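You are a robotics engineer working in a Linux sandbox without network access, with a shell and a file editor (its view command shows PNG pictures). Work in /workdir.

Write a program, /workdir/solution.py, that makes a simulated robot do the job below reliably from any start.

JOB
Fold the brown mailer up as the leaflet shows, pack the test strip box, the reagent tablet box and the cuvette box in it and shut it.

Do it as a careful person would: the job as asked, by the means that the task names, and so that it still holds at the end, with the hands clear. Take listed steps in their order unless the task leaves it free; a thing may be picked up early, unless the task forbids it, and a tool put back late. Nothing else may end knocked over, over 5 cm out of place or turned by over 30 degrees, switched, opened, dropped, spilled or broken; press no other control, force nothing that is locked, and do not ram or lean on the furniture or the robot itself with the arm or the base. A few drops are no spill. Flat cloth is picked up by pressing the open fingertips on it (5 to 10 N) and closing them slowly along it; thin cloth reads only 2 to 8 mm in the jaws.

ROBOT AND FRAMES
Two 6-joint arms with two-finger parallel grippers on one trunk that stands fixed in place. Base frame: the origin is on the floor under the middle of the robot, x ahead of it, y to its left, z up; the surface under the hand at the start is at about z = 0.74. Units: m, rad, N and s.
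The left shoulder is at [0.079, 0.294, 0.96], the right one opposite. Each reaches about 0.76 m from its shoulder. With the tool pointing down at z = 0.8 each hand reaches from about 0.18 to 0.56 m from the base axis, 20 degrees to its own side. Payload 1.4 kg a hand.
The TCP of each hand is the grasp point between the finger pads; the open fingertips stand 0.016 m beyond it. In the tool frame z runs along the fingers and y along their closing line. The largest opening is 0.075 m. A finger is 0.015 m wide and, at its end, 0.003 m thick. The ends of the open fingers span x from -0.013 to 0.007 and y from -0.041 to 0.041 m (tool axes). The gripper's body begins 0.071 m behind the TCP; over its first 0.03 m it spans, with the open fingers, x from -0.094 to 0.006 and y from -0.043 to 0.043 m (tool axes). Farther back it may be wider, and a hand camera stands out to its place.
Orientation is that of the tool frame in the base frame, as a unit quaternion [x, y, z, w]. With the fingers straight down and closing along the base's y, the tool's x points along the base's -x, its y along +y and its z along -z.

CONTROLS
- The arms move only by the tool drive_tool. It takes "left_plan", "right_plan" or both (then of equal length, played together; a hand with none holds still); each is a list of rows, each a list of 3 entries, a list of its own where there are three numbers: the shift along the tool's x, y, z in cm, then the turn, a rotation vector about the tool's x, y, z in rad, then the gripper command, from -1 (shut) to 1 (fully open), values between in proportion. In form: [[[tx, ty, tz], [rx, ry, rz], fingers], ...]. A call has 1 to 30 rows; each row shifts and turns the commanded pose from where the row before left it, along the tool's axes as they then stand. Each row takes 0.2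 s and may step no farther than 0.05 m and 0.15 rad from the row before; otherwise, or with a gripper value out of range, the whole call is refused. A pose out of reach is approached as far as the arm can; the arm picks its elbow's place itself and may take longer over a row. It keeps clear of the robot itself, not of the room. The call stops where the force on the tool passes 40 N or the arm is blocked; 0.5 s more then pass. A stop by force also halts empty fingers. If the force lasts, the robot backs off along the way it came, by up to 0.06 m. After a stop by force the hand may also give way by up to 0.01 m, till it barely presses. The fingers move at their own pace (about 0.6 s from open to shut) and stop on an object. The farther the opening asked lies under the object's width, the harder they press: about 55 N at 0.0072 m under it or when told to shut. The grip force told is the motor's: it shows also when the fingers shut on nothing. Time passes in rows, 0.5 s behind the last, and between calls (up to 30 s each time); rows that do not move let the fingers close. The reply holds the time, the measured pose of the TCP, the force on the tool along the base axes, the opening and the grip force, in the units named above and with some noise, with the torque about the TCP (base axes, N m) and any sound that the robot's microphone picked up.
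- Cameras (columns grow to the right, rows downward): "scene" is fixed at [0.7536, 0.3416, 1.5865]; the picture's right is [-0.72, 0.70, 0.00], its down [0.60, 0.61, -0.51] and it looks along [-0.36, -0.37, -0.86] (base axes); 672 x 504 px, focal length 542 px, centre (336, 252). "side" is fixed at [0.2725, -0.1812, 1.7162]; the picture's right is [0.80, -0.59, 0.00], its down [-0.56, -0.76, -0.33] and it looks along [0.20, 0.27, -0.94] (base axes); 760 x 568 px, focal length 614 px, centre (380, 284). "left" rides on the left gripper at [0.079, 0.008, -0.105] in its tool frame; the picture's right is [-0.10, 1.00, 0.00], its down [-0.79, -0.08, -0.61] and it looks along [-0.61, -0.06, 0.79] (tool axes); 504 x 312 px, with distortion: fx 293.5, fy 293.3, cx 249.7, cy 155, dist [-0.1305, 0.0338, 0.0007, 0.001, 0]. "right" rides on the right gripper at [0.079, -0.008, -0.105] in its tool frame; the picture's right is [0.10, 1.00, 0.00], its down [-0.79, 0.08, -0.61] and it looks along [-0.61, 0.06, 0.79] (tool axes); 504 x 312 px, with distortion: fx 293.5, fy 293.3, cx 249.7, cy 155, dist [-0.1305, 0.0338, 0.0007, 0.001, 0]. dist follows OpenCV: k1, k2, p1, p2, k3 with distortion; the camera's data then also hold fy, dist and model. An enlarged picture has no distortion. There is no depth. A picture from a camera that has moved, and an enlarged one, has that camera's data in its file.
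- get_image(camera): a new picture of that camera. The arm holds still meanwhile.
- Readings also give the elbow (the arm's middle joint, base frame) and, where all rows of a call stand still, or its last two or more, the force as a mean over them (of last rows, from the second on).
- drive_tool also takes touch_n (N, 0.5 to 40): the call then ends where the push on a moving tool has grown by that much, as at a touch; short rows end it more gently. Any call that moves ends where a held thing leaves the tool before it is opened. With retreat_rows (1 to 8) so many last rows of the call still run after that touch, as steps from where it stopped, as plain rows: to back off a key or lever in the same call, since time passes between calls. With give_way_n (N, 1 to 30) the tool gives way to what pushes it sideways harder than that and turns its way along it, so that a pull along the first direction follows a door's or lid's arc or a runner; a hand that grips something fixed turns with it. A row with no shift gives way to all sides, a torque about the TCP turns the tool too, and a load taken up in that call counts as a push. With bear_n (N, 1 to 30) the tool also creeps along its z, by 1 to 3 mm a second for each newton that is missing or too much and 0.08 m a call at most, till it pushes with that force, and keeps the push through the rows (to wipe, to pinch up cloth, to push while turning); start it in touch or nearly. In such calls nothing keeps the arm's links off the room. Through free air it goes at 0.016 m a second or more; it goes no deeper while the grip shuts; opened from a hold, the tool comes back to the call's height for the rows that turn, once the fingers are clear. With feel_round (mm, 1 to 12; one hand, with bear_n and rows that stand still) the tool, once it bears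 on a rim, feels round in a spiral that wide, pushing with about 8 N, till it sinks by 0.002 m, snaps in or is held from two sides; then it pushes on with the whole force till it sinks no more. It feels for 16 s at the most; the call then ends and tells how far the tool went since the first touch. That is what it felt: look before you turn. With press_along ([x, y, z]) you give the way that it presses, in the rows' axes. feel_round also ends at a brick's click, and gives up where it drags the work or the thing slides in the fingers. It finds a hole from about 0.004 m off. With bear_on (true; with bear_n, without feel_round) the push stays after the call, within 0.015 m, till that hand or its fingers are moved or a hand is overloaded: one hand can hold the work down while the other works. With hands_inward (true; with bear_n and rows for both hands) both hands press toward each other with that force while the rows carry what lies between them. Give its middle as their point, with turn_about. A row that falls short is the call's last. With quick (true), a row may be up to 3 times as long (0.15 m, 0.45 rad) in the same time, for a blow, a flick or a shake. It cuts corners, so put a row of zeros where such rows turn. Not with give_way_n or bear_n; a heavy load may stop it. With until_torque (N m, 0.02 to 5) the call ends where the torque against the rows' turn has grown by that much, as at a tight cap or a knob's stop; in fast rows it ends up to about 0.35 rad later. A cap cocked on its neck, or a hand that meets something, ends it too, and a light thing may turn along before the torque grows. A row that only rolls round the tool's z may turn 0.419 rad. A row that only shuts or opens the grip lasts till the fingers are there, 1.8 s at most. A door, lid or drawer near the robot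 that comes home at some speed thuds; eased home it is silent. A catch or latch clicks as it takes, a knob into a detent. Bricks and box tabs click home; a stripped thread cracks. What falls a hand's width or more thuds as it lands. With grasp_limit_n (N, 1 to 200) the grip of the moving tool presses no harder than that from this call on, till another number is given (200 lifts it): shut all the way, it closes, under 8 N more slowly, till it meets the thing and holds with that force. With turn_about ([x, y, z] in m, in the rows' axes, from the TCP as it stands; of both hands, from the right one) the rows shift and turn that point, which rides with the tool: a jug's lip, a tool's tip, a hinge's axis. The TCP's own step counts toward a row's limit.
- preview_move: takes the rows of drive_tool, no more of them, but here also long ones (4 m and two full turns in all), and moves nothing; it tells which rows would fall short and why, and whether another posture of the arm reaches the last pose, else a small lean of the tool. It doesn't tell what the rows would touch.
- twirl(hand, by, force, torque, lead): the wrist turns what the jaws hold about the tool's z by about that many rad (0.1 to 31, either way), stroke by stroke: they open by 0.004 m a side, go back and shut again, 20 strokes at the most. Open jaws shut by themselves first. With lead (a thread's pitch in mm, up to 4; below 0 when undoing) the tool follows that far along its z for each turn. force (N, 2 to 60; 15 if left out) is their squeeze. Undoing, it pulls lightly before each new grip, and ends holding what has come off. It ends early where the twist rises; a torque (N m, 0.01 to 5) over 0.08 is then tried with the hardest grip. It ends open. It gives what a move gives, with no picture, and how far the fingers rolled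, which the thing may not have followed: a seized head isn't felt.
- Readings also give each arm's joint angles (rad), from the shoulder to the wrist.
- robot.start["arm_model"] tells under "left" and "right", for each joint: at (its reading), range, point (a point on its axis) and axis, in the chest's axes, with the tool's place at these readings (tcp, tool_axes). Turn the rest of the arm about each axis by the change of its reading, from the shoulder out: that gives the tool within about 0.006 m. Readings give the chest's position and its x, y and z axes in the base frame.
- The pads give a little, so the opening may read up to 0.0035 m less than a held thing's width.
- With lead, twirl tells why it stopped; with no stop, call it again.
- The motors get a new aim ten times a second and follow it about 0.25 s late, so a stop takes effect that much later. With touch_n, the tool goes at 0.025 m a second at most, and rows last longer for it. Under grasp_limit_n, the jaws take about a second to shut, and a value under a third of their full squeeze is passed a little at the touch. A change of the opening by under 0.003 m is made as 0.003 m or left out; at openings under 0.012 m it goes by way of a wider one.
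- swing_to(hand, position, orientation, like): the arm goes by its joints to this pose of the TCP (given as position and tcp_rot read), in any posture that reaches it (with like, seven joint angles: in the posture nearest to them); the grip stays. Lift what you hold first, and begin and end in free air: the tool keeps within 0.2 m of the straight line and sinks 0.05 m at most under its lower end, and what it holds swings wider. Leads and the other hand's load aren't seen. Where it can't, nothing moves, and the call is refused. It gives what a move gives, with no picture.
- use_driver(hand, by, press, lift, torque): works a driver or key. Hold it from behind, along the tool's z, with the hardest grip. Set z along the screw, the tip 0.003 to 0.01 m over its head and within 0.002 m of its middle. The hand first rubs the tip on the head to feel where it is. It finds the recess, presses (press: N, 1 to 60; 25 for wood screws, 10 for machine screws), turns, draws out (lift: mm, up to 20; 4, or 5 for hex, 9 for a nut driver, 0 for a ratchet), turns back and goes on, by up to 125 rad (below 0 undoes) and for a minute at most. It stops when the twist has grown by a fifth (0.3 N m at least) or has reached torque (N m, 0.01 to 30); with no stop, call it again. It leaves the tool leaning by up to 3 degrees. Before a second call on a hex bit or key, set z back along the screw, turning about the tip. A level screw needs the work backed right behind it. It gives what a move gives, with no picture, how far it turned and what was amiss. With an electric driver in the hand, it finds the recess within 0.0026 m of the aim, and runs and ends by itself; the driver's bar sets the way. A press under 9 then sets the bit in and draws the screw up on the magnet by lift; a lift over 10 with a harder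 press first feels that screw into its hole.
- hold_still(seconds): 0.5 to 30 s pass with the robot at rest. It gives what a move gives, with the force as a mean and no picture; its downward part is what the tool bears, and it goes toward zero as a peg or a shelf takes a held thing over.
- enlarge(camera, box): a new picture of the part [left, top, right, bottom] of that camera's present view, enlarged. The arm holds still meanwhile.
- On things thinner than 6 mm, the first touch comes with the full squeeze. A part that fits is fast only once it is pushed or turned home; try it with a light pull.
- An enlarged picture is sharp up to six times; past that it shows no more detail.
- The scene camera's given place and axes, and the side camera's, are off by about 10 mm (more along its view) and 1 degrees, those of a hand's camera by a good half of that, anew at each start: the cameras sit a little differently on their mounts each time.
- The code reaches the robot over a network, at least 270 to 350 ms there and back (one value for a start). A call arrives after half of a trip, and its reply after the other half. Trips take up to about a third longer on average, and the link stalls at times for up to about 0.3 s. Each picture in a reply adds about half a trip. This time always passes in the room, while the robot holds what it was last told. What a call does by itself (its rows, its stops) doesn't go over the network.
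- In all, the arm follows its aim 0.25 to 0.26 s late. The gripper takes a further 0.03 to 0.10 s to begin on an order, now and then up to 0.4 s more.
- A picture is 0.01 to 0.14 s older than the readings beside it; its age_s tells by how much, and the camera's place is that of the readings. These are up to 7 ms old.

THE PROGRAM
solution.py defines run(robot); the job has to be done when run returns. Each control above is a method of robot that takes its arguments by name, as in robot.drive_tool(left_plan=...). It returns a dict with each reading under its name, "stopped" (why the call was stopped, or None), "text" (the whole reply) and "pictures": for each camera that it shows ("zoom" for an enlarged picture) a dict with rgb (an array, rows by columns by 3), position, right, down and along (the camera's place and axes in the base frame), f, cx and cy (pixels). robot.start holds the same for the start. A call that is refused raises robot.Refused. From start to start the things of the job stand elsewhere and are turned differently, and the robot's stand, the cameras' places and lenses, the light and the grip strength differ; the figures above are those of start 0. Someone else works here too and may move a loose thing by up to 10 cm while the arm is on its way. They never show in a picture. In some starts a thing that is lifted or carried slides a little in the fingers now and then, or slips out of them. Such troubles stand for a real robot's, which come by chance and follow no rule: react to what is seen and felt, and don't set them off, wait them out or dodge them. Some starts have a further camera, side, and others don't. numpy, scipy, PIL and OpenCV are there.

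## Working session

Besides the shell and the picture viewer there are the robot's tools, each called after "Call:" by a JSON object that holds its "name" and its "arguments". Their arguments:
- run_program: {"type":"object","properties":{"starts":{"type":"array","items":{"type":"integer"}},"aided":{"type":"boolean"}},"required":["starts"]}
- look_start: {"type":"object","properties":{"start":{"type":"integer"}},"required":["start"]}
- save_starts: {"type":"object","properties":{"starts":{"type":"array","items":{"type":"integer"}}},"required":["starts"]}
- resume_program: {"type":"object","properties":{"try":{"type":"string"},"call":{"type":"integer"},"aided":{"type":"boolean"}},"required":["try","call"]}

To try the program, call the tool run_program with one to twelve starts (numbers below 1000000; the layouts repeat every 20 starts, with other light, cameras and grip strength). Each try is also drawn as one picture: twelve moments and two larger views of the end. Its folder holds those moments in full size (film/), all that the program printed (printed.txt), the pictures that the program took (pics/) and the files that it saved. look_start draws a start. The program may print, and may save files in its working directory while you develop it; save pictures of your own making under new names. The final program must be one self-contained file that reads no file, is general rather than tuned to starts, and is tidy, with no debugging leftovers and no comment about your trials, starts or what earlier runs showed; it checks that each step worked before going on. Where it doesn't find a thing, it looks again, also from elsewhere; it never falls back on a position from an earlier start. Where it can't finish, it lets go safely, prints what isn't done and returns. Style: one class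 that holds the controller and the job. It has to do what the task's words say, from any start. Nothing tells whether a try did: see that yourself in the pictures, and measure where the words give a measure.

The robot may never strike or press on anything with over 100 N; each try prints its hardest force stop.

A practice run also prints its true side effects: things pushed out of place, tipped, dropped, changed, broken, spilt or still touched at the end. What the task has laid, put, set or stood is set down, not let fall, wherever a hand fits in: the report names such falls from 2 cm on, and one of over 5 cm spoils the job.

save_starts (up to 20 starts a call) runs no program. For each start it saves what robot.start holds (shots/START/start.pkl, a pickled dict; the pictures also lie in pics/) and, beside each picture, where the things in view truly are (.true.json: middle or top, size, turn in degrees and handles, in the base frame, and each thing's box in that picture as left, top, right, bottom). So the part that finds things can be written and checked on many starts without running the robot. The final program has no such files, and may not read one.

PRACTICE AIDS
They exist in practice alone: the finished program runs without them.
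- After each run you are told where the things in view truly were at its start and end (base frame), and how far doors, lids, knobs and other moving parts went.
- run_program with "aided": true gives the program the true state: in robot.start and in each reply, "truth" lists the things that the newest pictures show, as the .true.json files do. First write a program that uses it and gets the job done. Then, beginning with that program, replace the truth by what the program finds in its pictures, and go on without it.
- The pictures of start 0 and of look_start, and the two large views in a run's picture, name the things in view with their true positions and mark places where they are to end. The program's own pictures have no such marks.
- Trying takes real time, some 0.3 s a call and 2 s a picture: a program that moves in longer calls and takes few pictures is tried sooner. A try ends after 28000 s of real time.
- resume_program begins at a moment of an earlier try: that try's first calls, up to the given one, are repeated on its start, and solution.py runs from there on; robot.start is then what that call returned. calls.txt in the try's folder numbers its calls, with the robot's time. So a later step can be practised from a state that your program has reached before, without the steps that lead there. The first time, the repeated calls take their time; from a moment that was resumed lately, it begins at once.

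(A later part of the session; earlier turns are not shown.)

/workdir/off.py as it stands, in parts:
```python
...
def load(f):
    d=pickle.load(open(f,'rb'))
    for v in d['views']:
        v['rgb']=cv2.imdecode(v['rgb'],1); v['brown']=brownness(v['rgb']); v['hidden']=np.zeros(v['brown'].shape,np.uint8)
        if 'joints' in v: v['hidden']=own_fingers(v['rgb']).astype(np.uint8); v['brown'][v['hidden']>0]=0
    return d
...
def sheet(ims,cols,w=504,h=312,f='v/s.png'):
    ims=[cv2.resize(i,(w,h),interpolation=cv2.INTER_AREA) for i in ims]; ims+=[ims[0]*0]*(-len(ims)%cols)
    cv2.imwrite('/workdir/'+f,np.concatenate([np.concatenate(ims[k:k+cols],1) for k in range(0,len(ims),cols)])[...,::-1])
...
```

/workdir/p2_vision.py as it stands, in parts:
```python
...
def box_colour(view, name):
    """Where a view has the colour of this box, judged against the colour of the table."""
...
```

```bash
cd /workdir && sed -n 290,548p p4_job.py; cat dev.py; cat l.sh; cat off.py; cat g.py; cat reach.py
```

```text
        self.move([stick(angle, 220, -32, 37, 25, 1) for angle in np.linspace(start + 3, 88, 3)], step=20)
        self.move([stick(100, 220, -15, 25, 25, 1.4), stick(112, 195, 0, 20, 0, 1.5), stick(125, 140, 0, 20, 0, 2.1),
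                   stick(135, 85, 0, 20, 0, 3.5)], step=15)
        self.move([stick(angle, 70, 0, 20, 0, 7) for angle in (143, 147, 147)], step=5)
        self.wait(6)
        self.move([stick(135, 85, 0, 20), stick(125, 140, 0, 20), stick(110, 195, 0, 20), stick(95, 220, -20, 30, 20),
                   stick(80, 220, -30, 35, 15), stick(80, 220, -30, 35, -25)], step=25)
        self.move(stance('left', (40, 170, 260), (-45, -10, 30)), up)
        self.survey({'back': 87, 'left back ear': -15, 'right back ear': -15})

    def raise_wall(self, wall, span, action, least):
        def lift():
            self.bring_to(*span)
            action()
        self.attempt(lift, lambda: self.folds[wall] > least)

    # ---- The ears and the side walls

    def vise(self, hand, opening=0, press=0, wall=None, tilt=0):
        """The station of a hand that pinches the front wall; tilt raises the mailer's far side so much."""
        k = SIDE[hand]
        bend = about(V, (self.folds['front'] if wall is None else wall) - 90)
        tip = [-54, k * 58, CARD / 2] + bend @ (32 * Z)
        pivot = k * (98 if self.folds[hand + ' outer'] > 45 else 228) * V
        roll = about(U, -k * np.degrees(tilt / (abs(pivot[1]) + 228)))
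        return roll @ (tip - pivot) + pivot, roll @ bend @ attitude(-k * 90, 0, k * 36), opening, -press * Z

    @contextlib.contextmanager
    def front_wall_held(self, hand):
        wide = self.vise(hand, 36)
        self.drive(hand, [backed(wide, 70), backed(wide, 35), wide])
        self.drive(hand, [self.vise(hand)] * 4)
        if not 0.5 < self.gap(hand) < 7:
            raise Interrupted('the front wall was missed')
        self.drive(hand, [self.vise(hand, wall=88, press=press) for press in (5, 14)])
        self.folds['front'] = 88
        yield
        loose = self.vise(hand, 30, wall=87)
        self.drive(hand, [self.vise(hand, wall=88), loose, loose, backed(loose, 80)])

    @contextlib.contextmanager
    def lid_held(self, hand, wall=90, press=0):
        """Pinches the lid from the side, over its wing, and holds it in line with the back wall."""
        def jaws(opening, angle=wall, press=0):
            bend = about(V, 90 - angle)
            tip, tool = stance(hand, (0, 72, 117), (-90, 0, 70))[:2]
            return [54, 0, CARD / 2] + bend @ tip, bend @ tool, opening, -press * Z

        found = self.folds['back'] + self.folds['lid'] / 2
        wide = jaws(40, found)
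        self.drive(hand, [shifted(backed(wide, 110), [-40, 0, 20]), backed(wide, 100), backed(wide, 40), wide])
        self.drive(hand, [jaws(0, found)] * 4)
        if not 0.5 < self.gap(hand) < 7:
            raise Interrupted('the lid was missed')
        self.drive(hand, jaws(0, press=press))
        self.folds['lid'] = 0
        yield
        self.drive(hand, [jaws(0)] + [jaws(24)] * 3 + [backed(jaws(24), 100)])

    def fold_ear(self, hand, wall):
        name = f'{hand} {wall} ear'
        u, angles = (88, (80, -30, 33)) if wall == 'back' else (-88, (72, 2, 30))
        tool = stance(hand, 0, angles)[1]

        def stick(angle, off=5, push=0):
            tip, inward = on_panel(name, [u, SIDE[hand] * 133, -off], {**self.folds, name: angle})
            return tip, tool, 0, push * inward

        start = min(self.folds[name], 40)
        behind = stick(start, 26)
        self.drive(hand, [backed(behind, 90), backed(behind, 40), behind])
        self.drive(hand, [stick(angle, push=2.8) for angle in np.linspace(start, 142, 12)], step=12)
        self.wait(5)
        self.drive(hand, [stick(angle) for angle in (120, 100, 80, 62)] + [backed(stick(62), 90)], step=20)

    def fold_in(self, hand, wall):
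        """Folds an ear in while the other hand keeps the ear's wall from giving way."""
        def fold():
            with self.lid_held(other, 87, 4) if wall == 'back' else self.front_wall_held(other):
                self.fold_ear(hand, wall)
            self.survey({name: 82})

        name, other = f'{hand} {wall} ear', OTHER[hand]
        self.attempt(fold, lambda: self.folds[name] >= 55)

    def nudge_back_wall(self, hand):
        """Pushes the back wall upright from behind, so that its ear lies low."""
        def stick(u, v, z, push=0):
            return stance(hand, (u, v, z), (0, 0, 58), 0, -push * U)

        self.drive(hand, [stick(60, 200, 90), stick(92, 150, 50), stick(92, 80, 38)])
        self.drive(hand, [stick(66, 80, 40, 2), stick(60, 80, 40, 5), stick(60, 80, 40, 5)], step=10)
        self.drive(hand, [stick(80, 80, 40), stick(80, 170, 60)])

    def roll_side(self, hand):
        """Stands a side wall up, rolls its inner wall over the ears and snaps the tabs into their slots."""
        k, other, way = SIDE[hand], OTHER[hand], []
        for v, z, lean_u, lean_v, opening, push_v, push_z in SIDE_ROLL:
            tool = about(U, -k * lean_v) @ attitude(0, lean_u, 0)
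            way.append(([-8, k * v, z] + k * tool[:, 1] * opening / 2, tool, opening, [0, k * push_v, push_z]))

        def astride(v, z, opening=0, press=0):
            return stance(hand, (-8, v, z), (0, -28, 0), opening, -press * Z)

        with self.front_wall_held(other):
            self.survey(hands=[hand])
            if self.folds['back'] < 83:
                self.nudge_back_wall(hand)
            self.move(**{hand: [shifted(way[0], [0, k * 45, 62]), shifted(way[0], [0, k * 45, 2])],
                         other: [self.vise(other, wall=90), self.vise(other, wall=92, tilt=40)]})
            self.drive(hand, way[0])
            self.drive(other, [self.vise(other, wall=90), self.vise(other, wall=91, press=15)], step=5)
            self.drive(hand, way[1:6], step=15)
            for part in (way[6:8], way[8:10], way[10:12], way[12:]):
                self.drive(hand, part, step=10)
            self.drive(hand, [astride(86, 22, 32)] * 2)
            for squeeze in (18, 22, 26):
                self.drive(hand, [astride(93, 23)] * 6, grasp_limit_n=squeeze)
                if self.gap(hand) < 11:
                    break
            for z, press in ((22, 10), (20, 16), (17, 20), (14, 22), (11, 22)):
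                self.drive(hand, [astride(94, z, 0, press)] * 2)
                if 'click' in self.reading['text']:
                    break
            self.drive(hand, [astride(94, self.pose(hand)[0][2] + 2)] * 2)
            self.drive(hand, [astride(94, 14, 20)] * 2, grasp_limit_n=200)
            self.drive(hand, backed(astride(95, 10, 22), 100))
        self.folds.update({f'{hand} top': 82, f'{hand} back ear': 90, f'{hand} front ear': 90, 'back': 90})
        self.survey({f'{hand} outer': 90, f'{hand} inner': 98})

    def side_is_up(self, hand):
        return self.folds[hand + ' outer'] > 75 and self.folds[hand + ' inner'] > 60

    # ---- The lid

    def fold_flap(self, hand):
        def stick(angle, off=5, push=0):
            tip, inward = on_panel('flap', [263, 0, -off], {**self.folds, 'flap': angle})
            lean = np.interp(angle, [0, 90, 130], [-5, -20, -35])
            return tip, stance(hand, 0, (-90, lean, 45))[1], 0, push * inward

        behind = stick(0, 20)
        self.drive(hand, [shifted(behind, [-30, SIDE[hand] * 120, 30]), backed(behind, 45), behind])
        self.follow(hand, [stick(angle, push=6.5) for angle in (*range(0, 112, 15), 112, 112)],
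                    self.rider(OTHER[hand], [54, 0, 167]))
        self.wait(5)
        self.drive(hand, [stick(angle) for angle in (97, 80, 63, 47)] + [backed(stick(47), 90)], step=20)
        self.drive(hand, stance(hand, (20, 210, 200), (0, 0, 48)))

    def fold_wing(self, hand, top):
        name = hand + ' wing'

        def stick(angle, off=5, push=0):
            tip, inward = on_panel(name, [163, SIDE[hand] * 124, -off], {**self.folds, name: angle})
            lean = np.interp(angle, [0, 60, 150], [10, 0, -14])
            return tip, stance(hand, 0, (78, lean, 50))[1], 0, push * inward

        start = min(self.folds[name], 40)
        behind, drift = stick(start, 22), self.rider(OTHER[hand], [54, SIDE[hand] * 87, 110])
        self.drive(hand, [backed(behind, 110), backed(behind, 45), behind])
        self.drive(hand, [stick(angle, push=4.5) for angle in np.linspace(start, top - 25, 11)], step=12)
        self.follow(hand, [stick(angle, push=4) for angle in (top - 12, top, top, top)], drift)
        self.wait(5)
        self.drive(hand, [stick(angle) for angle in (120, 100, 80, 62)] + [backed(stick(62), 90)], step=20)

    def fold_flap_and_right_wing(self):
        with self.lid_held('left'):
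            if self.folds['flap'] < 45:
                self.fold_flap('right')
                self.survey({'flap': 64}, hands=['right'])
            if self.folds['right wing'] < 60:
                self.fold_wing('right', 155)
        self.survey({'flap': 64, 'right wing': 88})

    def fold_left_wing(self):
        with self.front_wall_held('right'):
            self.survey(hands=['left'])
            self.fold_wing('left', 160)
        self.survey({'left wing': 88})

    def shut(self):
        """Brings the lid down in the open fingers, tucks the flap in and presses the lid home."""
        def cradle(lid, flap, along, lean, push_u=0, push_z=0, slack=0):
            folds, tool = {'back': 90, 'lid': lid, 'flap': flap}, attitude(90, lean, -25)
            across, on_flap = closing_line(tool, U), on_panel('flap', [220 + along, 15, 0], folds)[0]
            corner, inward = on_panel('lid', [220, 0, 0], folds)
            opening = (corner - on_flap) @ inward / (across @ inward) + slack
            return on_flap + across * opening / 2 + 2.5 * Z, tool, opening, [push_u, 0, push_z]

        def presser(lid, opening):
            tool, tip = attitude(90, -25, -25), on_panel('lid', [200, 15, -1], {'back': 90, 'lid': lid})[0]
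            return tip - closing_line(tool, U) * opening / 2 + 2.5 * Z, tool, opening, -6 * Z

        def backstop(u=63, v=28, z=42, push=0):
            return stance('left', (u, v, z), (0, 0, 58), 0, -push * U)

        first = cradle(0, 100, 22, -4, 0, -7, 5)
        self.move([backstop(70, 230, 90), backstop(95, 150, 50), backstop(85), backstop()],
                  [([-40, -110, 230], *first[1:3]), shifted(first, [0, -10, 40]), shifted(first, 22 * Z)])
        self.move(right=first, step=5)
        for lid, push_u, push_z in ((5, -1.5, -8), (12, -1.5, -7), (20, -1, -5.5), (30, -0.8, -4), (40, -0.5, -3.5),
                                    (48, 0, -3)):
            self.move(right=cradle(lid, max(101 - lid, 74), 22, -4, push_u, push_z), step=5)
        for tuck in ((50, 80, 26, -12, 1, -3.5), (52, 92, 30, -20, 2.5, -4), (53, 104, 32, -25, 4, -4.5),
                     (54, 113, 32, -25, 4.7, -4.8), (60, 113, 30, -25, 4.7, -4.8), (66, 112, 24, -25, 5, -5)):
            self.move([backstop(push=max(tuck[4] - 1.5, 0))] * 2, [cradle(*tuck)] * 2, step=4)
        for lid, opening in ((68, 42), (72, 52), (78, 56), (84, 56), (88, 56), (90, 56), (91, 56)):
            self.move(right=[presser(lid, opening)] * 2, step=4)
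        self.wait(6)
        last = presser(91, 56)
        self.move([backstop(90, 60, 45), backstop(90, 220, 100)],
                  [shifted(last, 8 * Z), shifted(last, [-30, -120, 100])], step=15)
        self.wait(3)
        self.folds.update({'left wing': 90, 'right wing': 90})
        self.survey({'lid': 90, 'flap': 90})

    # ---- The job

    def steps(self):
        """The job's steps in their order, each with what it does."""
        def prise_back():
            most = min(362, self.free_depth - 292)
            self.raise_wall('back', (most - 30, most), partial(self.prise, 'back'), 8)

        yield 'find the mailer', self.get_ready
        yield 'make room for folding', self.clear_work_area
        yield 'prise the back wall up', prise_back
        yield 'lift the back wall', partial(self.attempt, self.lift_back, lambda: self.folds['back'] > 38)
        yield 'prise the front wall up', partial(self.raise_wall, 'front', (338, 366), partial(self.prise, 'front'), 8)
        yield 'fold the front wall', partial(self.raise_wall, 'front', (386, 402), self.overfold_front, 75)
        yield 'fold the back wall', partial(self.attempt, self.overfold_back, lambda: self.folds['back'] > 74)
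        for wall in ('front', 'back'):
            for hand in HANDS:
                yield f'fold the {hand} {wall} ear in', partial(self.fold_in, hand, wall)
        for hand in HANDS:
            yield f'roll the {hand} wall', partial(self.attempt, partial(self.roll_side, hand),
                                                   partial(self.side_is_up, hand))
        for name, slot in zip(BOXES, (53, 0, -53)):
            yield f'pack the {name}', partial(self.pack, name, slot)
        yield 'fold the flap and the right wing', partial(
            self.attempt, self.fold_flap_and_right_wing,
            lambda: self.folds['flap'] >= 45 and self.folds['right wing'] >= 60)
        yield 'fold the left wing', partial(self.attempt, self.fold_left_wing, lambda: self.folds['left wing'] >= 60)
        yield 'shut the lid', partial(self.attempt, self.shut, lambda: self.folds['lid'] > 84, 1)

    def do_job(self):
        steps = list(self.steps())
        for number, (text, step) in enumerate(steps):
            try:
                step()
            except (Trouble, self.robot.Refused) as trouble:
                self.let_go()
                print(f'Could not {text}: {trouble}. Not done:', ', '.join(text for text, _ in steps[number:]))
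                return
        print('The mailer is folded, packed and shut.')


def run(robot):
    MailerPacker(robot).do_job()


# ======== development only
import pickle, time, os, sys, glob, traceback
np.set_printoptions(precision=1,suppress=True,linewidth=220)
LOG=open('log.txt','w');T0=time.time()
def log(*a): LOG.write(' '.join(map(str,a))+'\n'); LOG.flush()
NM={'front wall':'front','back wall':'back','lid':'lid','tuck flap':'flap'}
for _h in HANDS: NM.update({f'{_h} front ear':f'{_h} front ear',f'{_h} back ear':f'{_h} back ear',f'{_h} outer wall':f'{_h} outer',f'{_h} wall top':f'{_h} top',f'{_h} inner wall':f'{_h} inner',f'{_h} lid wing':f'{_h} wing'})
def short(n): return ''.join(w[0] for w in n.split()) if ' ' in n else n
class Spy:
    def __init__(s,robot,n=0,truth={}): s.r=robot; s.start=robot.start; s.Refused=robot.Refused; s.n=n; s.truth={**truth,**{t['name']:t for t in robot.start.get('truth',[])}}
    def __getattr__(s,k):
        def f(**kw):
            s.n+=1; r=getattr(s.r,k)(**kw)
            s.truth.update({t['name']:t for t in r.get('truth') or []})
            return r
        return f
_fb=find_boxes
def find_boxes(view,name):
    R=_fb(view,name); t=DEV.tbox(name)
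    if sys._getframe(1).f_code.co_name=='close_look' or sys._getframe(2).f_code.co_name=='close_look':
        log(f'B #{DEV.robot.n} {short(name)}',*[f'{r[0]:.2f} {r[1]} err {None if t is None else np.r_[(r[1]-t)[:2],((r[1]-t)[2]+90)%180-90]}' for r in R if r[0]>.4]); DEV.dump('box',dict(views=[view],name=name,truth=t))
    elif name=='cuvette box': DEV.dump('far',dict(views=[view],truth={b:DEV.tbox(b) for b in BOXES}))
    return R
class Dev(MailerPacker):
    TRUTH=False; DUMP=True; BLIND=False
    def survey(s,*a,**k):
        if not s.BLIND: return super().survey(*a,**k)
        s.place=s.tplace(); s.folds.update(s.tfolds()); s.folds['floor']*=s.folds['back']<30; s.last.update(U=0,V=0,TH=0)
    def __init__(s,robot,ck=None):
        global DEV; DEV=s
        if ck:
            if isinstance(ck,tuple):
                fh=open(f'/workdir/runs/{ck[0]}/states.pkl','rb'); d=None
                try:
                    while 1:
                        e=pickle.load(fh)
                        if e['calls']==ck[1]: d=e
                except EOFError: pass
            else: d=pickle.load(open('/workdir/runs/'+ck+'.pkl','rb'))
            s.__dict__.update(d); s.robot=Spy(robot,d['calls'],d.get('truth',{})); s.reading={**s.reading,**robot.start}
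        else: super().__init__(Spy(robot)); s.bias=np.zeros(3); s.next=0
        s.last={}
    def save(s,name):
        d={k:v for k,v in s.__dict__.items() if k!='robot'}; d['calls']=s.robot.n; d['truth']=s.robot.truth; d['reading']={k:v for k,v in s.reading.items() if k!='pictures'}
        pickle.dump(d,open(name+'.pkl','ab' if name=='states' else 'wb'))
    def dump(s,kind,d):
        if s.DUMP:
            d['views']=[{k:(cv2.imencode('.png',x)[1] if k=='rgb' else x) for k,x in v.items() if k not in('brown','hidden')} for v in d['views']]
            pickle.dump(d,open(f'{kind}_{s.robot.n:03d}_{len(glob.glob(kind+"_*")):03d}.pkl','wb'))
    def tbox(s,name):
        t=s.robot.truth.get(name)
        if t: return np.array([t['centre'][0]*1000,t['centre'][1]*1000,(t['yaw']+90+180)%360-180])+s.bias
    def tplace(s): return s.tbox('brown mailer')
    def tfolds(s): return {NM[n[13:]]:t['now'] for n,t in s.robot.truth.items() if 'now' in t}|({'floor':s.robot.truth['brown mailer']['tilt']} if s.robot.truth else {})
    def state(s):
        if s.tplace() is None or s.place is None: return ''
        t=s.robot.truth['brown mailer']; st={**s.tfolds(),**dict(zip(('U','V','TH'),s.in_mailer_frame(s.tplace())))}
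        o=' '.join(f'{short(k)}={v:.0f}' for k,v in st.items() if abs(v-s.last.get(k,0))>1.2); s.last.update({k:v for k,v in st.items() if abs(v-s.last.get(k,0))>1.2}); return o
    def move(s,left=None,right=None,**kw):
        try: super().move(left,right,**kw)
        finally:
            f=sys._getframe(1)
            while f.f_code.co_name in('drive','follow','look_from','rest'): f=f.f_back
            o=f"  #{s.robot.n} {f.f_code.co_name}:{f.f_lineno}"
            for h,w in zip(HANDS,(left,right)):
                if w is not None:
                    w=w[-1] if isinstance(w,list) else w; p=s.pose(h,kw.get('place'))[0]
                    o+=f" |{h[0]} {p.round().astype(int)} e{p-w[0]} F{np.round(s.reading[h+'_wrist_force']).astype(int)} g{s.gap(h):.1f}"
            ex=[l[:150] for l in s.reading['text'].split('\n') if not (l.startswith(('left_','right_','time','chest','stops so')) or 'joints allow' in l)]
            log(o,*ex,'>',s.state()); s.save('states')
    def wait(s,seconds): super().wait(seconds); log(f'  #{s.robot.n} wait >',s.state()); s.save('states')
    def command_for(s,hand,tip,tool,push,joints,place):
        r=super().command_for(hand,tip,tool,push,joints,place); q=r[1]; rg=s.arms[hand]['range']; m=np.degrees(np.minimum(q-rg[:,0],rg[:,1]-q))
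        if m.min()<2 or q[2]<.4: log('  LIMIT',hand,tip,np.degrees(q).round())
        return r
    def let_go(s): log('X let_go',repr(sys.exc_info()[1])); super().let_go()
    def solve_errors(s,shots):
        p=s.place; c=super().solve_errors(shots)
        if s.tplace() is not None: s.bias=s.bias+s.place-s.tplace()
        log(f'C cost {c:.1f} shots {len(shots)} coarse {p} -> {s.place} bias {s.bias}'); return c
    def search(s):
        r=super().search(); log('B search',{short(k):(len(v),v[:1]) for k,v in r.items()}); return r
    def estimate(s,views,creases):
        p,f=s.place.copy(),dict(s.folds); s.dump('sv',dict(views=views,place=p,folds=f,creases=creases,tplace=s.tplace(),tfolds=s.tfolds())); t0=time.time()
        try: super().estimate(views,creases)
        except Trouble:
            log('X estimate failed')
            if not s.TRUTH: raise
        tf=s.tfolds()
        log(f'S #{s.robot.n} {s.place} err {None if s.tplace() is None else s.place-s.tplace()}',' '.join(f'{short(k)}={v:.0f}'+(f'({s.folds[k]:.0f})' if abs(s.folds[k]-v)>2.5 else '') for k,v in tf.items() if abs(v)>2.5 or abs(s.folds[k])>2.5) if tf else {short(k):round(v) for k,v in s.folds.items() if abs(v)>2})
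        if s.TRUTH: s.place=s.tplace(); s.folds.update(tf); s.folds['floor']*=s.folds['back']<30
        s.last.update(U=0,V=0,TH=0); s.save('states')
    def go(s,last=99):
        for i,(text,step) in enumerate(list(s.steps())):
            if s.next<=i<=last:
                log(f'== {i} {text}{s.free_depth if i==1 else str()}: call {s.robot.n} t {s.reading["time"]:.0f} real {time.time()-T0:.0f}'); s.next=i; s.save(f'ck{i}')
                try: step()
                except (Trouble,s.robot.Refused) as e: log('X FAILED',text,repr(e)); return
                except Exception: log('X',traceback.format_exc()); return
        s.next=last+1; s.save(f'ck{last+1}'); log(f'== end: call {s.robot.n} t {s.reading["time"]:.0f} real {time.time()-T0:.0f}')
        for b in BOXES:
            if s.tbox(b) is not None: log('E',b,s.in_mailer_frame(s.tbox(b)),s.robot.truth[b]['centre'][2],s.robot.truth[b]['tilt'])
#!/bin/bash
# l.sh [run number] [egrep pattern]: the logs of a run's starts
n=${1:-$(ls runs | sort -V | tail -1 | cut -d_ -f1)}; [ "$n" = . ] && n=$(ls runs | sort -V | tail -1 | cut -d_ -f1)
for d in runs/${n}*; do echo "#### $d"; grep -E "${2:-^[^ ]|LIMIT|stopp|reach}" $d/log.txt | cut -c1-${W:-230}; cat $d/printed.txt; done
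import pickle,json,glob,time,sys
for f in ('p1_geom','p2_vision','p3_ctrl'): exec(open('/workdir/'+f+'.py').read())
np.set_printoptions(precision=1,suppress=True,linewidth=220)
def load(f):
    d=pickle.load(open(f,'rb'))
    for v in d['views']:
        v['rgb']=cv2.imdecode(v['rgb'],1); v['brown']=brownness(v['rgb']); v['hidden']=np.zeros(v['brown'].shape,np.uint8)
        if 'joints' in v: v['hidden']=own_fingers(v['rgb']).astype(np.uint8); v['brown'][v['hidden']>0]=0
    return d
def grey(a): return np.repeat(((np.clip(a,-1,1)+1)*127).astype(np.uint8)[...,None],3,2)
def sheet(ims,cols,w=504,h=312,f='v/s.png'):
    ims=[cv2.resize(i,(w,h),interpolation=cv2.INTER_AREA) for i in ims]; ims+=[ims[0]*0]*(-len(ims)%cols)
    cv2.imwrite('/workdir/'+f,np.concatenate([np.concatenate(ims[k:k+cols],1) for k in range(0,len(ims),cols)])[...,::-1])
def short(n): return ''.join(w[0] for w in n.split()) if ' ' in n else n
def overlay(v,place,folds):
    im=v['rgb'].copy(); n,p,px,nm=silhouette(v,placed_frames(place,folds))
    for q in px: im[int(round(q[1])),int(round(q[0]))]=(255,0,0)
    return im
import geo, io, contextlib, re
exec(open('/workdir/p1_geom.py').read())
np.set_printoptions(precision=1,suppress=True,linewidth=220)
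KEY={'front':'F','back':'B','lid':'lid','flap':'flap'}
for h in HANDS:
    for a,b in (('front ear','fe'),('back ear','be'),('outer','o'),('top','t'),('inner','i'),('wing','w')): KEY[f'{h} {a}']=h[0]+b
def chk(tag,folds,left=None,right=None,xc=.39,lim=12,draw=None):
    b=io.StringIO()
    with contextlib.redirect_stdout(b): geo.check(tag,{KEY[k]:v for k,v in folds.items()},xc,left and left[:3],right and right[:3],lim,draw)
    return b.getvalue().rstrip()
import pickle
for f in ('p1_geom','p2_vision'): exec(open(f+'.py').read())
exec(open('p3_ctrl.py').read()+open('p4_job.py').read())
np.set_printoptions(precision=1,suppress=True,linewidth=220)
class R: start=pickle.load(open('shots/16/start.pkl','rb'))
s=MailerPacker(R); s.free_depth=770; s.place=np.array([350,0,0.])
```

```bash
cd /workdir && ./l.sh 064 . | tail -60; ls runs/064_start16; ls runs/064_start16/pics | tail -30; grep -n "" runs/064_start16/calls.txt | sed -n '1,5p;186,196p;325,345p'
```

```text
  #306 roll_side:1171 |l [-56  60  33] e[-2.9  1.7 -0.7] F[-1  2 16] g2.4 > ro=9 rt=5 ri=5 floor=0
  #307 roll_side:1172 |r [  -8 -118   80] e[-0.3  3.   1.9] F[ 2 -1 -3] g60.9 > ro=86 rfe=89 rt=7 ri=6
  #308 roll_side:1174 |r [ -9 -83  71] e[-1.2  2.8 -1.7] F[ 0 -3  1] g60.9 > ro=90 rt=36 ri=13 rbe=90
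  #309 roll_side:1174 |r [-10 -79  50] e[-2.2 -3.3 -3.5] F[-2 -1  2] g52.8 > rt=89 ri=11
  #310 roll_side:1174 |r [-11 -84  25] e[-3.1 -6.2 -2.9] F[2 2 2] g48.0 > rt=99 ri=43
  #311 roll_side:1174 |r [-10 -85  18] e[-1.9 -6.3 -2. ] F[-2  0  2] g45.0 > ri=50
  #312 roll_side:1175 |r [ -9 -84  20] e[-0.7  2.4 -2. ] F[-1  1  0] g32.1 > ri=54
  #313 roll_side:1177 |r [ -7 -88  22] e[ 0.8  4.7 -0.8] F[ 0  0 -1] g22.8 > ro=89 rt=95 ri=66
  #314 roll_side:1177 |r [ -8 -87  22] e[-0.4  5.6 -0.6] F[2 0 1] g20.7 > rt=86 ri=78
  #315 roll_side:1177 |r [ -7 -93  23] e[ 0.8  0.  -0.5] F[-6 -5  6] g8.7 > rt=70 ri=110
  #316 roll_side:1181 |r [ -8 -94  21] e[-0.2  0.2 -0.7] F[-4 -3 11] g8.7 > 
  #317 roll_side:1181 |r [ -9 -94  20] e[-1.1  0.1 -0.2] F[-3 -4 20] g8.7 > 
  #318 roll_side:1181 |r [-10 -94  17] e[-2.3 -0.2 -0.2] F[-4 -2 26] g9.0 heard: click, click > ro=90 rt=80 ri=100
  #319 roll_side:1184 |r [ -6 -95  21] e[ 1.6 -0.6  1.8] F[-5 -2  8] g9.0 > 
  #320 roll_side:1185 |r [ -6 -93  14] e[2.2 0.7 0.4] F[1 0 2] g19.8 > ri=99
  #321 roll_side:1186 |r [-53 -93  98] e[1.9 2.3 0. ] F[3 4 0] g22.8 > 
  #322 front_wall_held:1098 |l [-61 106  97] e[-1.6  0.5 -0.7] F[ 0 -1 -2] g30.6 > U=-2
  #323 survey:760 |l [-31 160 170] e[-1.2 -0.3  0.3] F[-2  0  0] g75.0 |r [ -28 -159  170] e[ 2.1  1.  -0.1] F[-4 -1 -1] g75.0 > 
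  #326 survey:760 |l [  8 170 169] e[-1.7 -0.1 -0.8] F[ 3 -2  1] g75.0 |r [  11 -168  170] e[0.9 2.5 0.4] F[1 1 0] g75.0 > 
  #329 survey:760 |l [-41 189 110] e[-0.7 -1.1 -0.2] F[1 0 0] g75.0 |r [ -37 -189  111] e[2.7 0.7 0.9] F[0 0 1] g75.0 > 
S #331 [382.1  -2.    2.7] err [ 0.4 -0.8 -0.4] ro=90 rfe=90 rt=80 li=99 ri=99 front=91 rbe=90 lt=80 back=88 lo=90 lbe=90 lfe=90 lw=9 lid=2
== 13 pack the test strip box: call 331 t 617 real 993
  #332 close_look:806 |l [387 428 118] e[ 0.6  0.  -2.8] F[-3  1  0] g75.0 > back=89 lid=2
B #333 tsb 0.85 [385.8 428.1  -1.5] err [ 4.1  0.2 -1.6]
  #334 pick_up:851 |l [378 427   4] e[ 0.3 -1.4 -2. ] F[1 0 2] g66.0 > 
  #335 pick_up:853 |l [378 426   3] e[ 0.4 -1.9 -2.7] F[0 1 0] g41.4 > 
  #336 carry:860 |l [368  50  13] e[-4.3 -1.2  0.9] F[0 0 0] g41.4 > 
  #337 carry:867 |l [365  51 102] e[-2.4 -0.2 -0. ] F[ 1  1 -3] g47.4 > 
  #338 close_look:806 |l [354  64 127] e[-1.7 -0.2  1.5] F[-2  2  0] g30.3 > 
B #339 tsb 0.51 [394.3  48.5 -11. ] err [ 20.6  -3.4 -15.1]
  #340 search:814 |l [-31 160 170] e[-0.8  0.3  0.1] F[ 2 -1  1] g30.3 |r [ -28 -158  169] e[ 1.6  1.5 -0.6] F[-4  0 -1] g75.0 > 
  #341 search:815 |l [386 469 206] e[ 0.8 -1.  -3.9] F[1 1 0] g75.0 |r [ 387 -468  210] e[ 2.3  2.3 -0.2] F[-1  0  0] g75.0 > 
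  #344 search:815 |l [387 359 207] e[ 1.6 -1.1 -2.6] F[3 0 0] g75.0 |r [ 387 -357  210] e[2.  3.2 0.2] F[3 0 0] g75.0 > 
  #347 search:815 |l [385 249 208] e[ 0.2 -1.1 -1.7] F[-2  1  0] g75.0 |r [ 388 -247  210] e[3.2 3.  0.1] F[-2  0 -1] g75.0 > 
  #350 search:815 |l [420 331 198] e[-0.3  0.6 -2.2] F[0 0 0] g75.0 |r [ 423 -328  200] e[3.3 1.9 0.4] F[-3  0 -2] g75.0 > 
  #353 search:816 |l [-32 160 169] e[-1.7 -0.  -0.7] F[4 0 1] g75.0 |r [ -28 -159  171] e[1.7 1.1 0.6] F[2 0 2] g75.0 > 
B search {'tsb': (2, [array([390.5,  77.6,   0.5])]), 'rtb': (2, [array([491.8, 428.2,  -0.5])]), 'cb': (1, [array([ 376.6, -425.5,    1.5])])}
  #354 close_look:806 |l [362  90 126] e[-2.5 -1.   1. ] F[-1  2  0] g30.3 > 
B #355 tsb
  #356 close_look:806 |l [362  94 125] e[-2.2 -1.1 -0.1] F[ 1 -1 -1] g30.3 > 
B #357 tsb
  #358 search:814 |l [-32 160 169] e[-1.7  0.3 -0.6] F[-3  0 -1] g30.3 |r [ -28 -159  171] e[1.6 1.2 0.9] F[0 0 0] g75.0 > 
  #359 search:815 |l [387 470 206] e[ 2.4 -0.2 -4.4] F[-2 -1 -2] g75.0 |r [ 388 -467  210] e[ 3.2  2.8 -0.1] F[-1  1  0] g75.0 > 
  #362 search:815 |l [386 359 207] e[ 1.5 -0.9 -2.6] F[-1  0  0] g75.0 |r [ 388 -358  210] e[3.3 2.3 0.3] F[ 0  0 -1] g75.0 > 
  #365 search:815 |l [385 249 209] e[ 0.2 -1.5 -1. ] F[-3  1 -1] g75.0 |r [ 388 -247  211] e[3.2 3.3 1.1] F[-3 -2 -1] g75.0 > 
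  #368 search:815 |l [421 331 197] e[ 0.5  0.7 -2.5] F[-4 -2 -2] g75.0 |r [ 422 -328  200] e[2.4 1.7 0.4] F[2 0 0] g75.0 > 
  #371 search:816 |l [-32 160 169] e[-2.   0.2 -1. ] F[4 1 0] g75.0 |r [ -27 -159  170] e[3.1 1.  0. ] F[0 0 1] g75.0 > 
B search {'tsb': (2, [array([391.4,  72.4,   2.5])]), 'rtb': (2, [array([491.8, 428.1,  -0.5])]), 'cb': (1, [array([ 376.7, -425.4,    1. ])])}
  #372 close_look:806 |l [363  85 126] e[-2.2 -1.4  1.5] F[ 3 -2  0] g30.6 > 
B #373 tsb
  #374 close_look:806 |l [363  80 126] e[-2.  -0.4  1. ] F[-3  3  0] g30.6 > 
B #375 tsb
  #376 search:814 |l [-31 160 171] e[-1.1  0.3  0.8] F[ 4 -1  1] g30.6 |r [ -27 -159  170] e[ 2.9  0.9 -0.2] F[-1  0  0] g75.0 > 
  #377 search:815 |l [385 470 206] e[ 0.2 -0.2 -4. ] F[4 2 1] g75.0 |r [ 386 -468  210] e[1.2 2.2 0. ] F[1 0 1] g75.0 > 
  #380 search:815 |l [385 360 208] e[ 0.1 -0.  -2.1] F[1 0 1] g75.0 |r [ 386 -357  210] e[ 0.9  2.6 -0. ] F[2 0 1] g75.0 > 
  #383 search:815 |l [384 250 209] e[-1.   0.5 -0.8] F[-2  0  0] g75.0 |r [ 387 -247  210] e[2.  3.5 0.3] F[-2 -1 -1] g75.0 > 
  #386 search:815 |l [419 330 198] e[-0.7 -0.4 -2.4] F[-3  0  0] g75.0 |r [ 422 -329  201] e[1.6 1.2 1.1] F[1 1 0] g75.0 > 
  #389 search:816 |l [-30 161 171] e[-0.4  0.9  1.1] F[ 4 -2  1] g75.0 |r [ -27 -159  170] e[2.5 0.8 0.2] F[3 1 0] g75.0 > 
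B search {'tsb': (3, [array([390.2,  66.6,   3. ])]), 'rtb': (2, [array([492., 428.,   0.])]), 'cb': (1, [array([ 376.5, -424.5,   -0.5])])}
X FAILED pack the test strip box Trouble('the test strip box was not found')
box_333_000.pkl
box_339_001.pkl
box_355_002.pkl
box_357_003.pkl
box_373_004.pkl
box_375_005.pkl
calls.txt
ck10.pkl
ck11.pkl
ck12.pkl
ck13.pkl
ck7.pkl
ck8.pkl
ck9.pkl
far_353_000.pkl
far_353_001.pkl
far_353_002.pkl
far_353_003.pkl
far_353_004.pkl
far_353_005.pkl
far_353_006.pkl
far_353_007.pkl
far_371_008.pkl
far_371_009.pkl
far_371_010.pkl
far_371_011.pkl
far_371_012.pkl
far_371_013.pkl
far_371_014.pkl
far_371_015.pkl
far_389_016.pkl
far_389_017.pkl
far_389_018.pkl
far_389_019.pkl
far_389_020.pkl
far_389_021.pkl
far_389_022.pkl
far_389_023.pkl
film
film.png
log.txt
pics
printed.txt
solution.py
states.pkl
sv_208_000.pkl
sv_225_001.pkl
sv_242_002.pkl
sv_259_003.pkl
sv_268_004.pkl
sv_294_005.pkl
sv_303_006.pkl
sv_331_007.pkl
413_right.json
413_right.png
415_left.json
415_left.png
416_right.json
416_right.png
419_left.json
419_left.png
420_right.json
420_right.png
423_left.json
423_left.png
425_left.json
425_left.png
428_left.json
428_left.png
429_right.json
429_right.png
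431_left.json
431_left.png
432_right.json
432_right.png
434_left.json
434_left.png
435_right.json
435_right.png
437_left.json
437_left.png
438_right.json
438_right.png
1:1 1.6 s drive_tool
2:2 1.9 s get_image
3:3 2.5 s get_image
4:4 2.9 s get_image
5:5 5.0 s drive_tool
186:186 334.9 s drive_tool
187:187 335.2 s get_image
188:188 335.7 s get_image
189:189 338.3 s drive_tool
190:190 338.6 s get_image
191:191 339.2 s get_image
192:192 342.1 s drive_tool
193:193 344.0 s drive_tool
194:194 345.5 s drive_tool
195:195 349.9 s drive_tool
196:196 353.6 s drive_tool
325:325 609.7 s get_image
326:326 613.3 s drive_tool
327:327 613.6 s get_image
328:328 614.1 s get_image
329:329 616.7 s drive_tool
330:330 617.0 s get_image
331:331 617.6 s get_image
332:332 621.1 s drive_tool
333:333 621.4 s get_image
334:334 624.0 s drive_tool
335:335 627.9 s drive_tool
336:336 633.7 s drive_tool
337:337 636.1 s drive_tool
338:338 639.6 s drive_tool
339:339 639.9 s get_image
340:340 643.4 s drive_tool
341:341 646.6 s drive_tool
342:342 647.0 s get_image
343:343 647.5 s get_image
344:344 649.3 s drive_tool
345:345 649.6 s get_image
```

```bash
cd /workdir && cat > t1.py <<'E'
exec(open('off.py').read())
ims=[]
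for f in ('box_339_001','box_355_002','box_373_004'):
    d=load(f'runs/064_start16/{f}.pkl'); v=d['views'][0]
    ims.append(v['rgb']); m=box_colour(v,'test strip box'); ims.append(np.repeat(m[...,None]*255,3,2).astype(np.uint8))
d=load('runs/064_start16/sv_331_007.pkl')
ims+=[v['rgb'] for v in d['views']]
sheet(ims,3)
E
python3 t1.py
```

```text
(no output)
```

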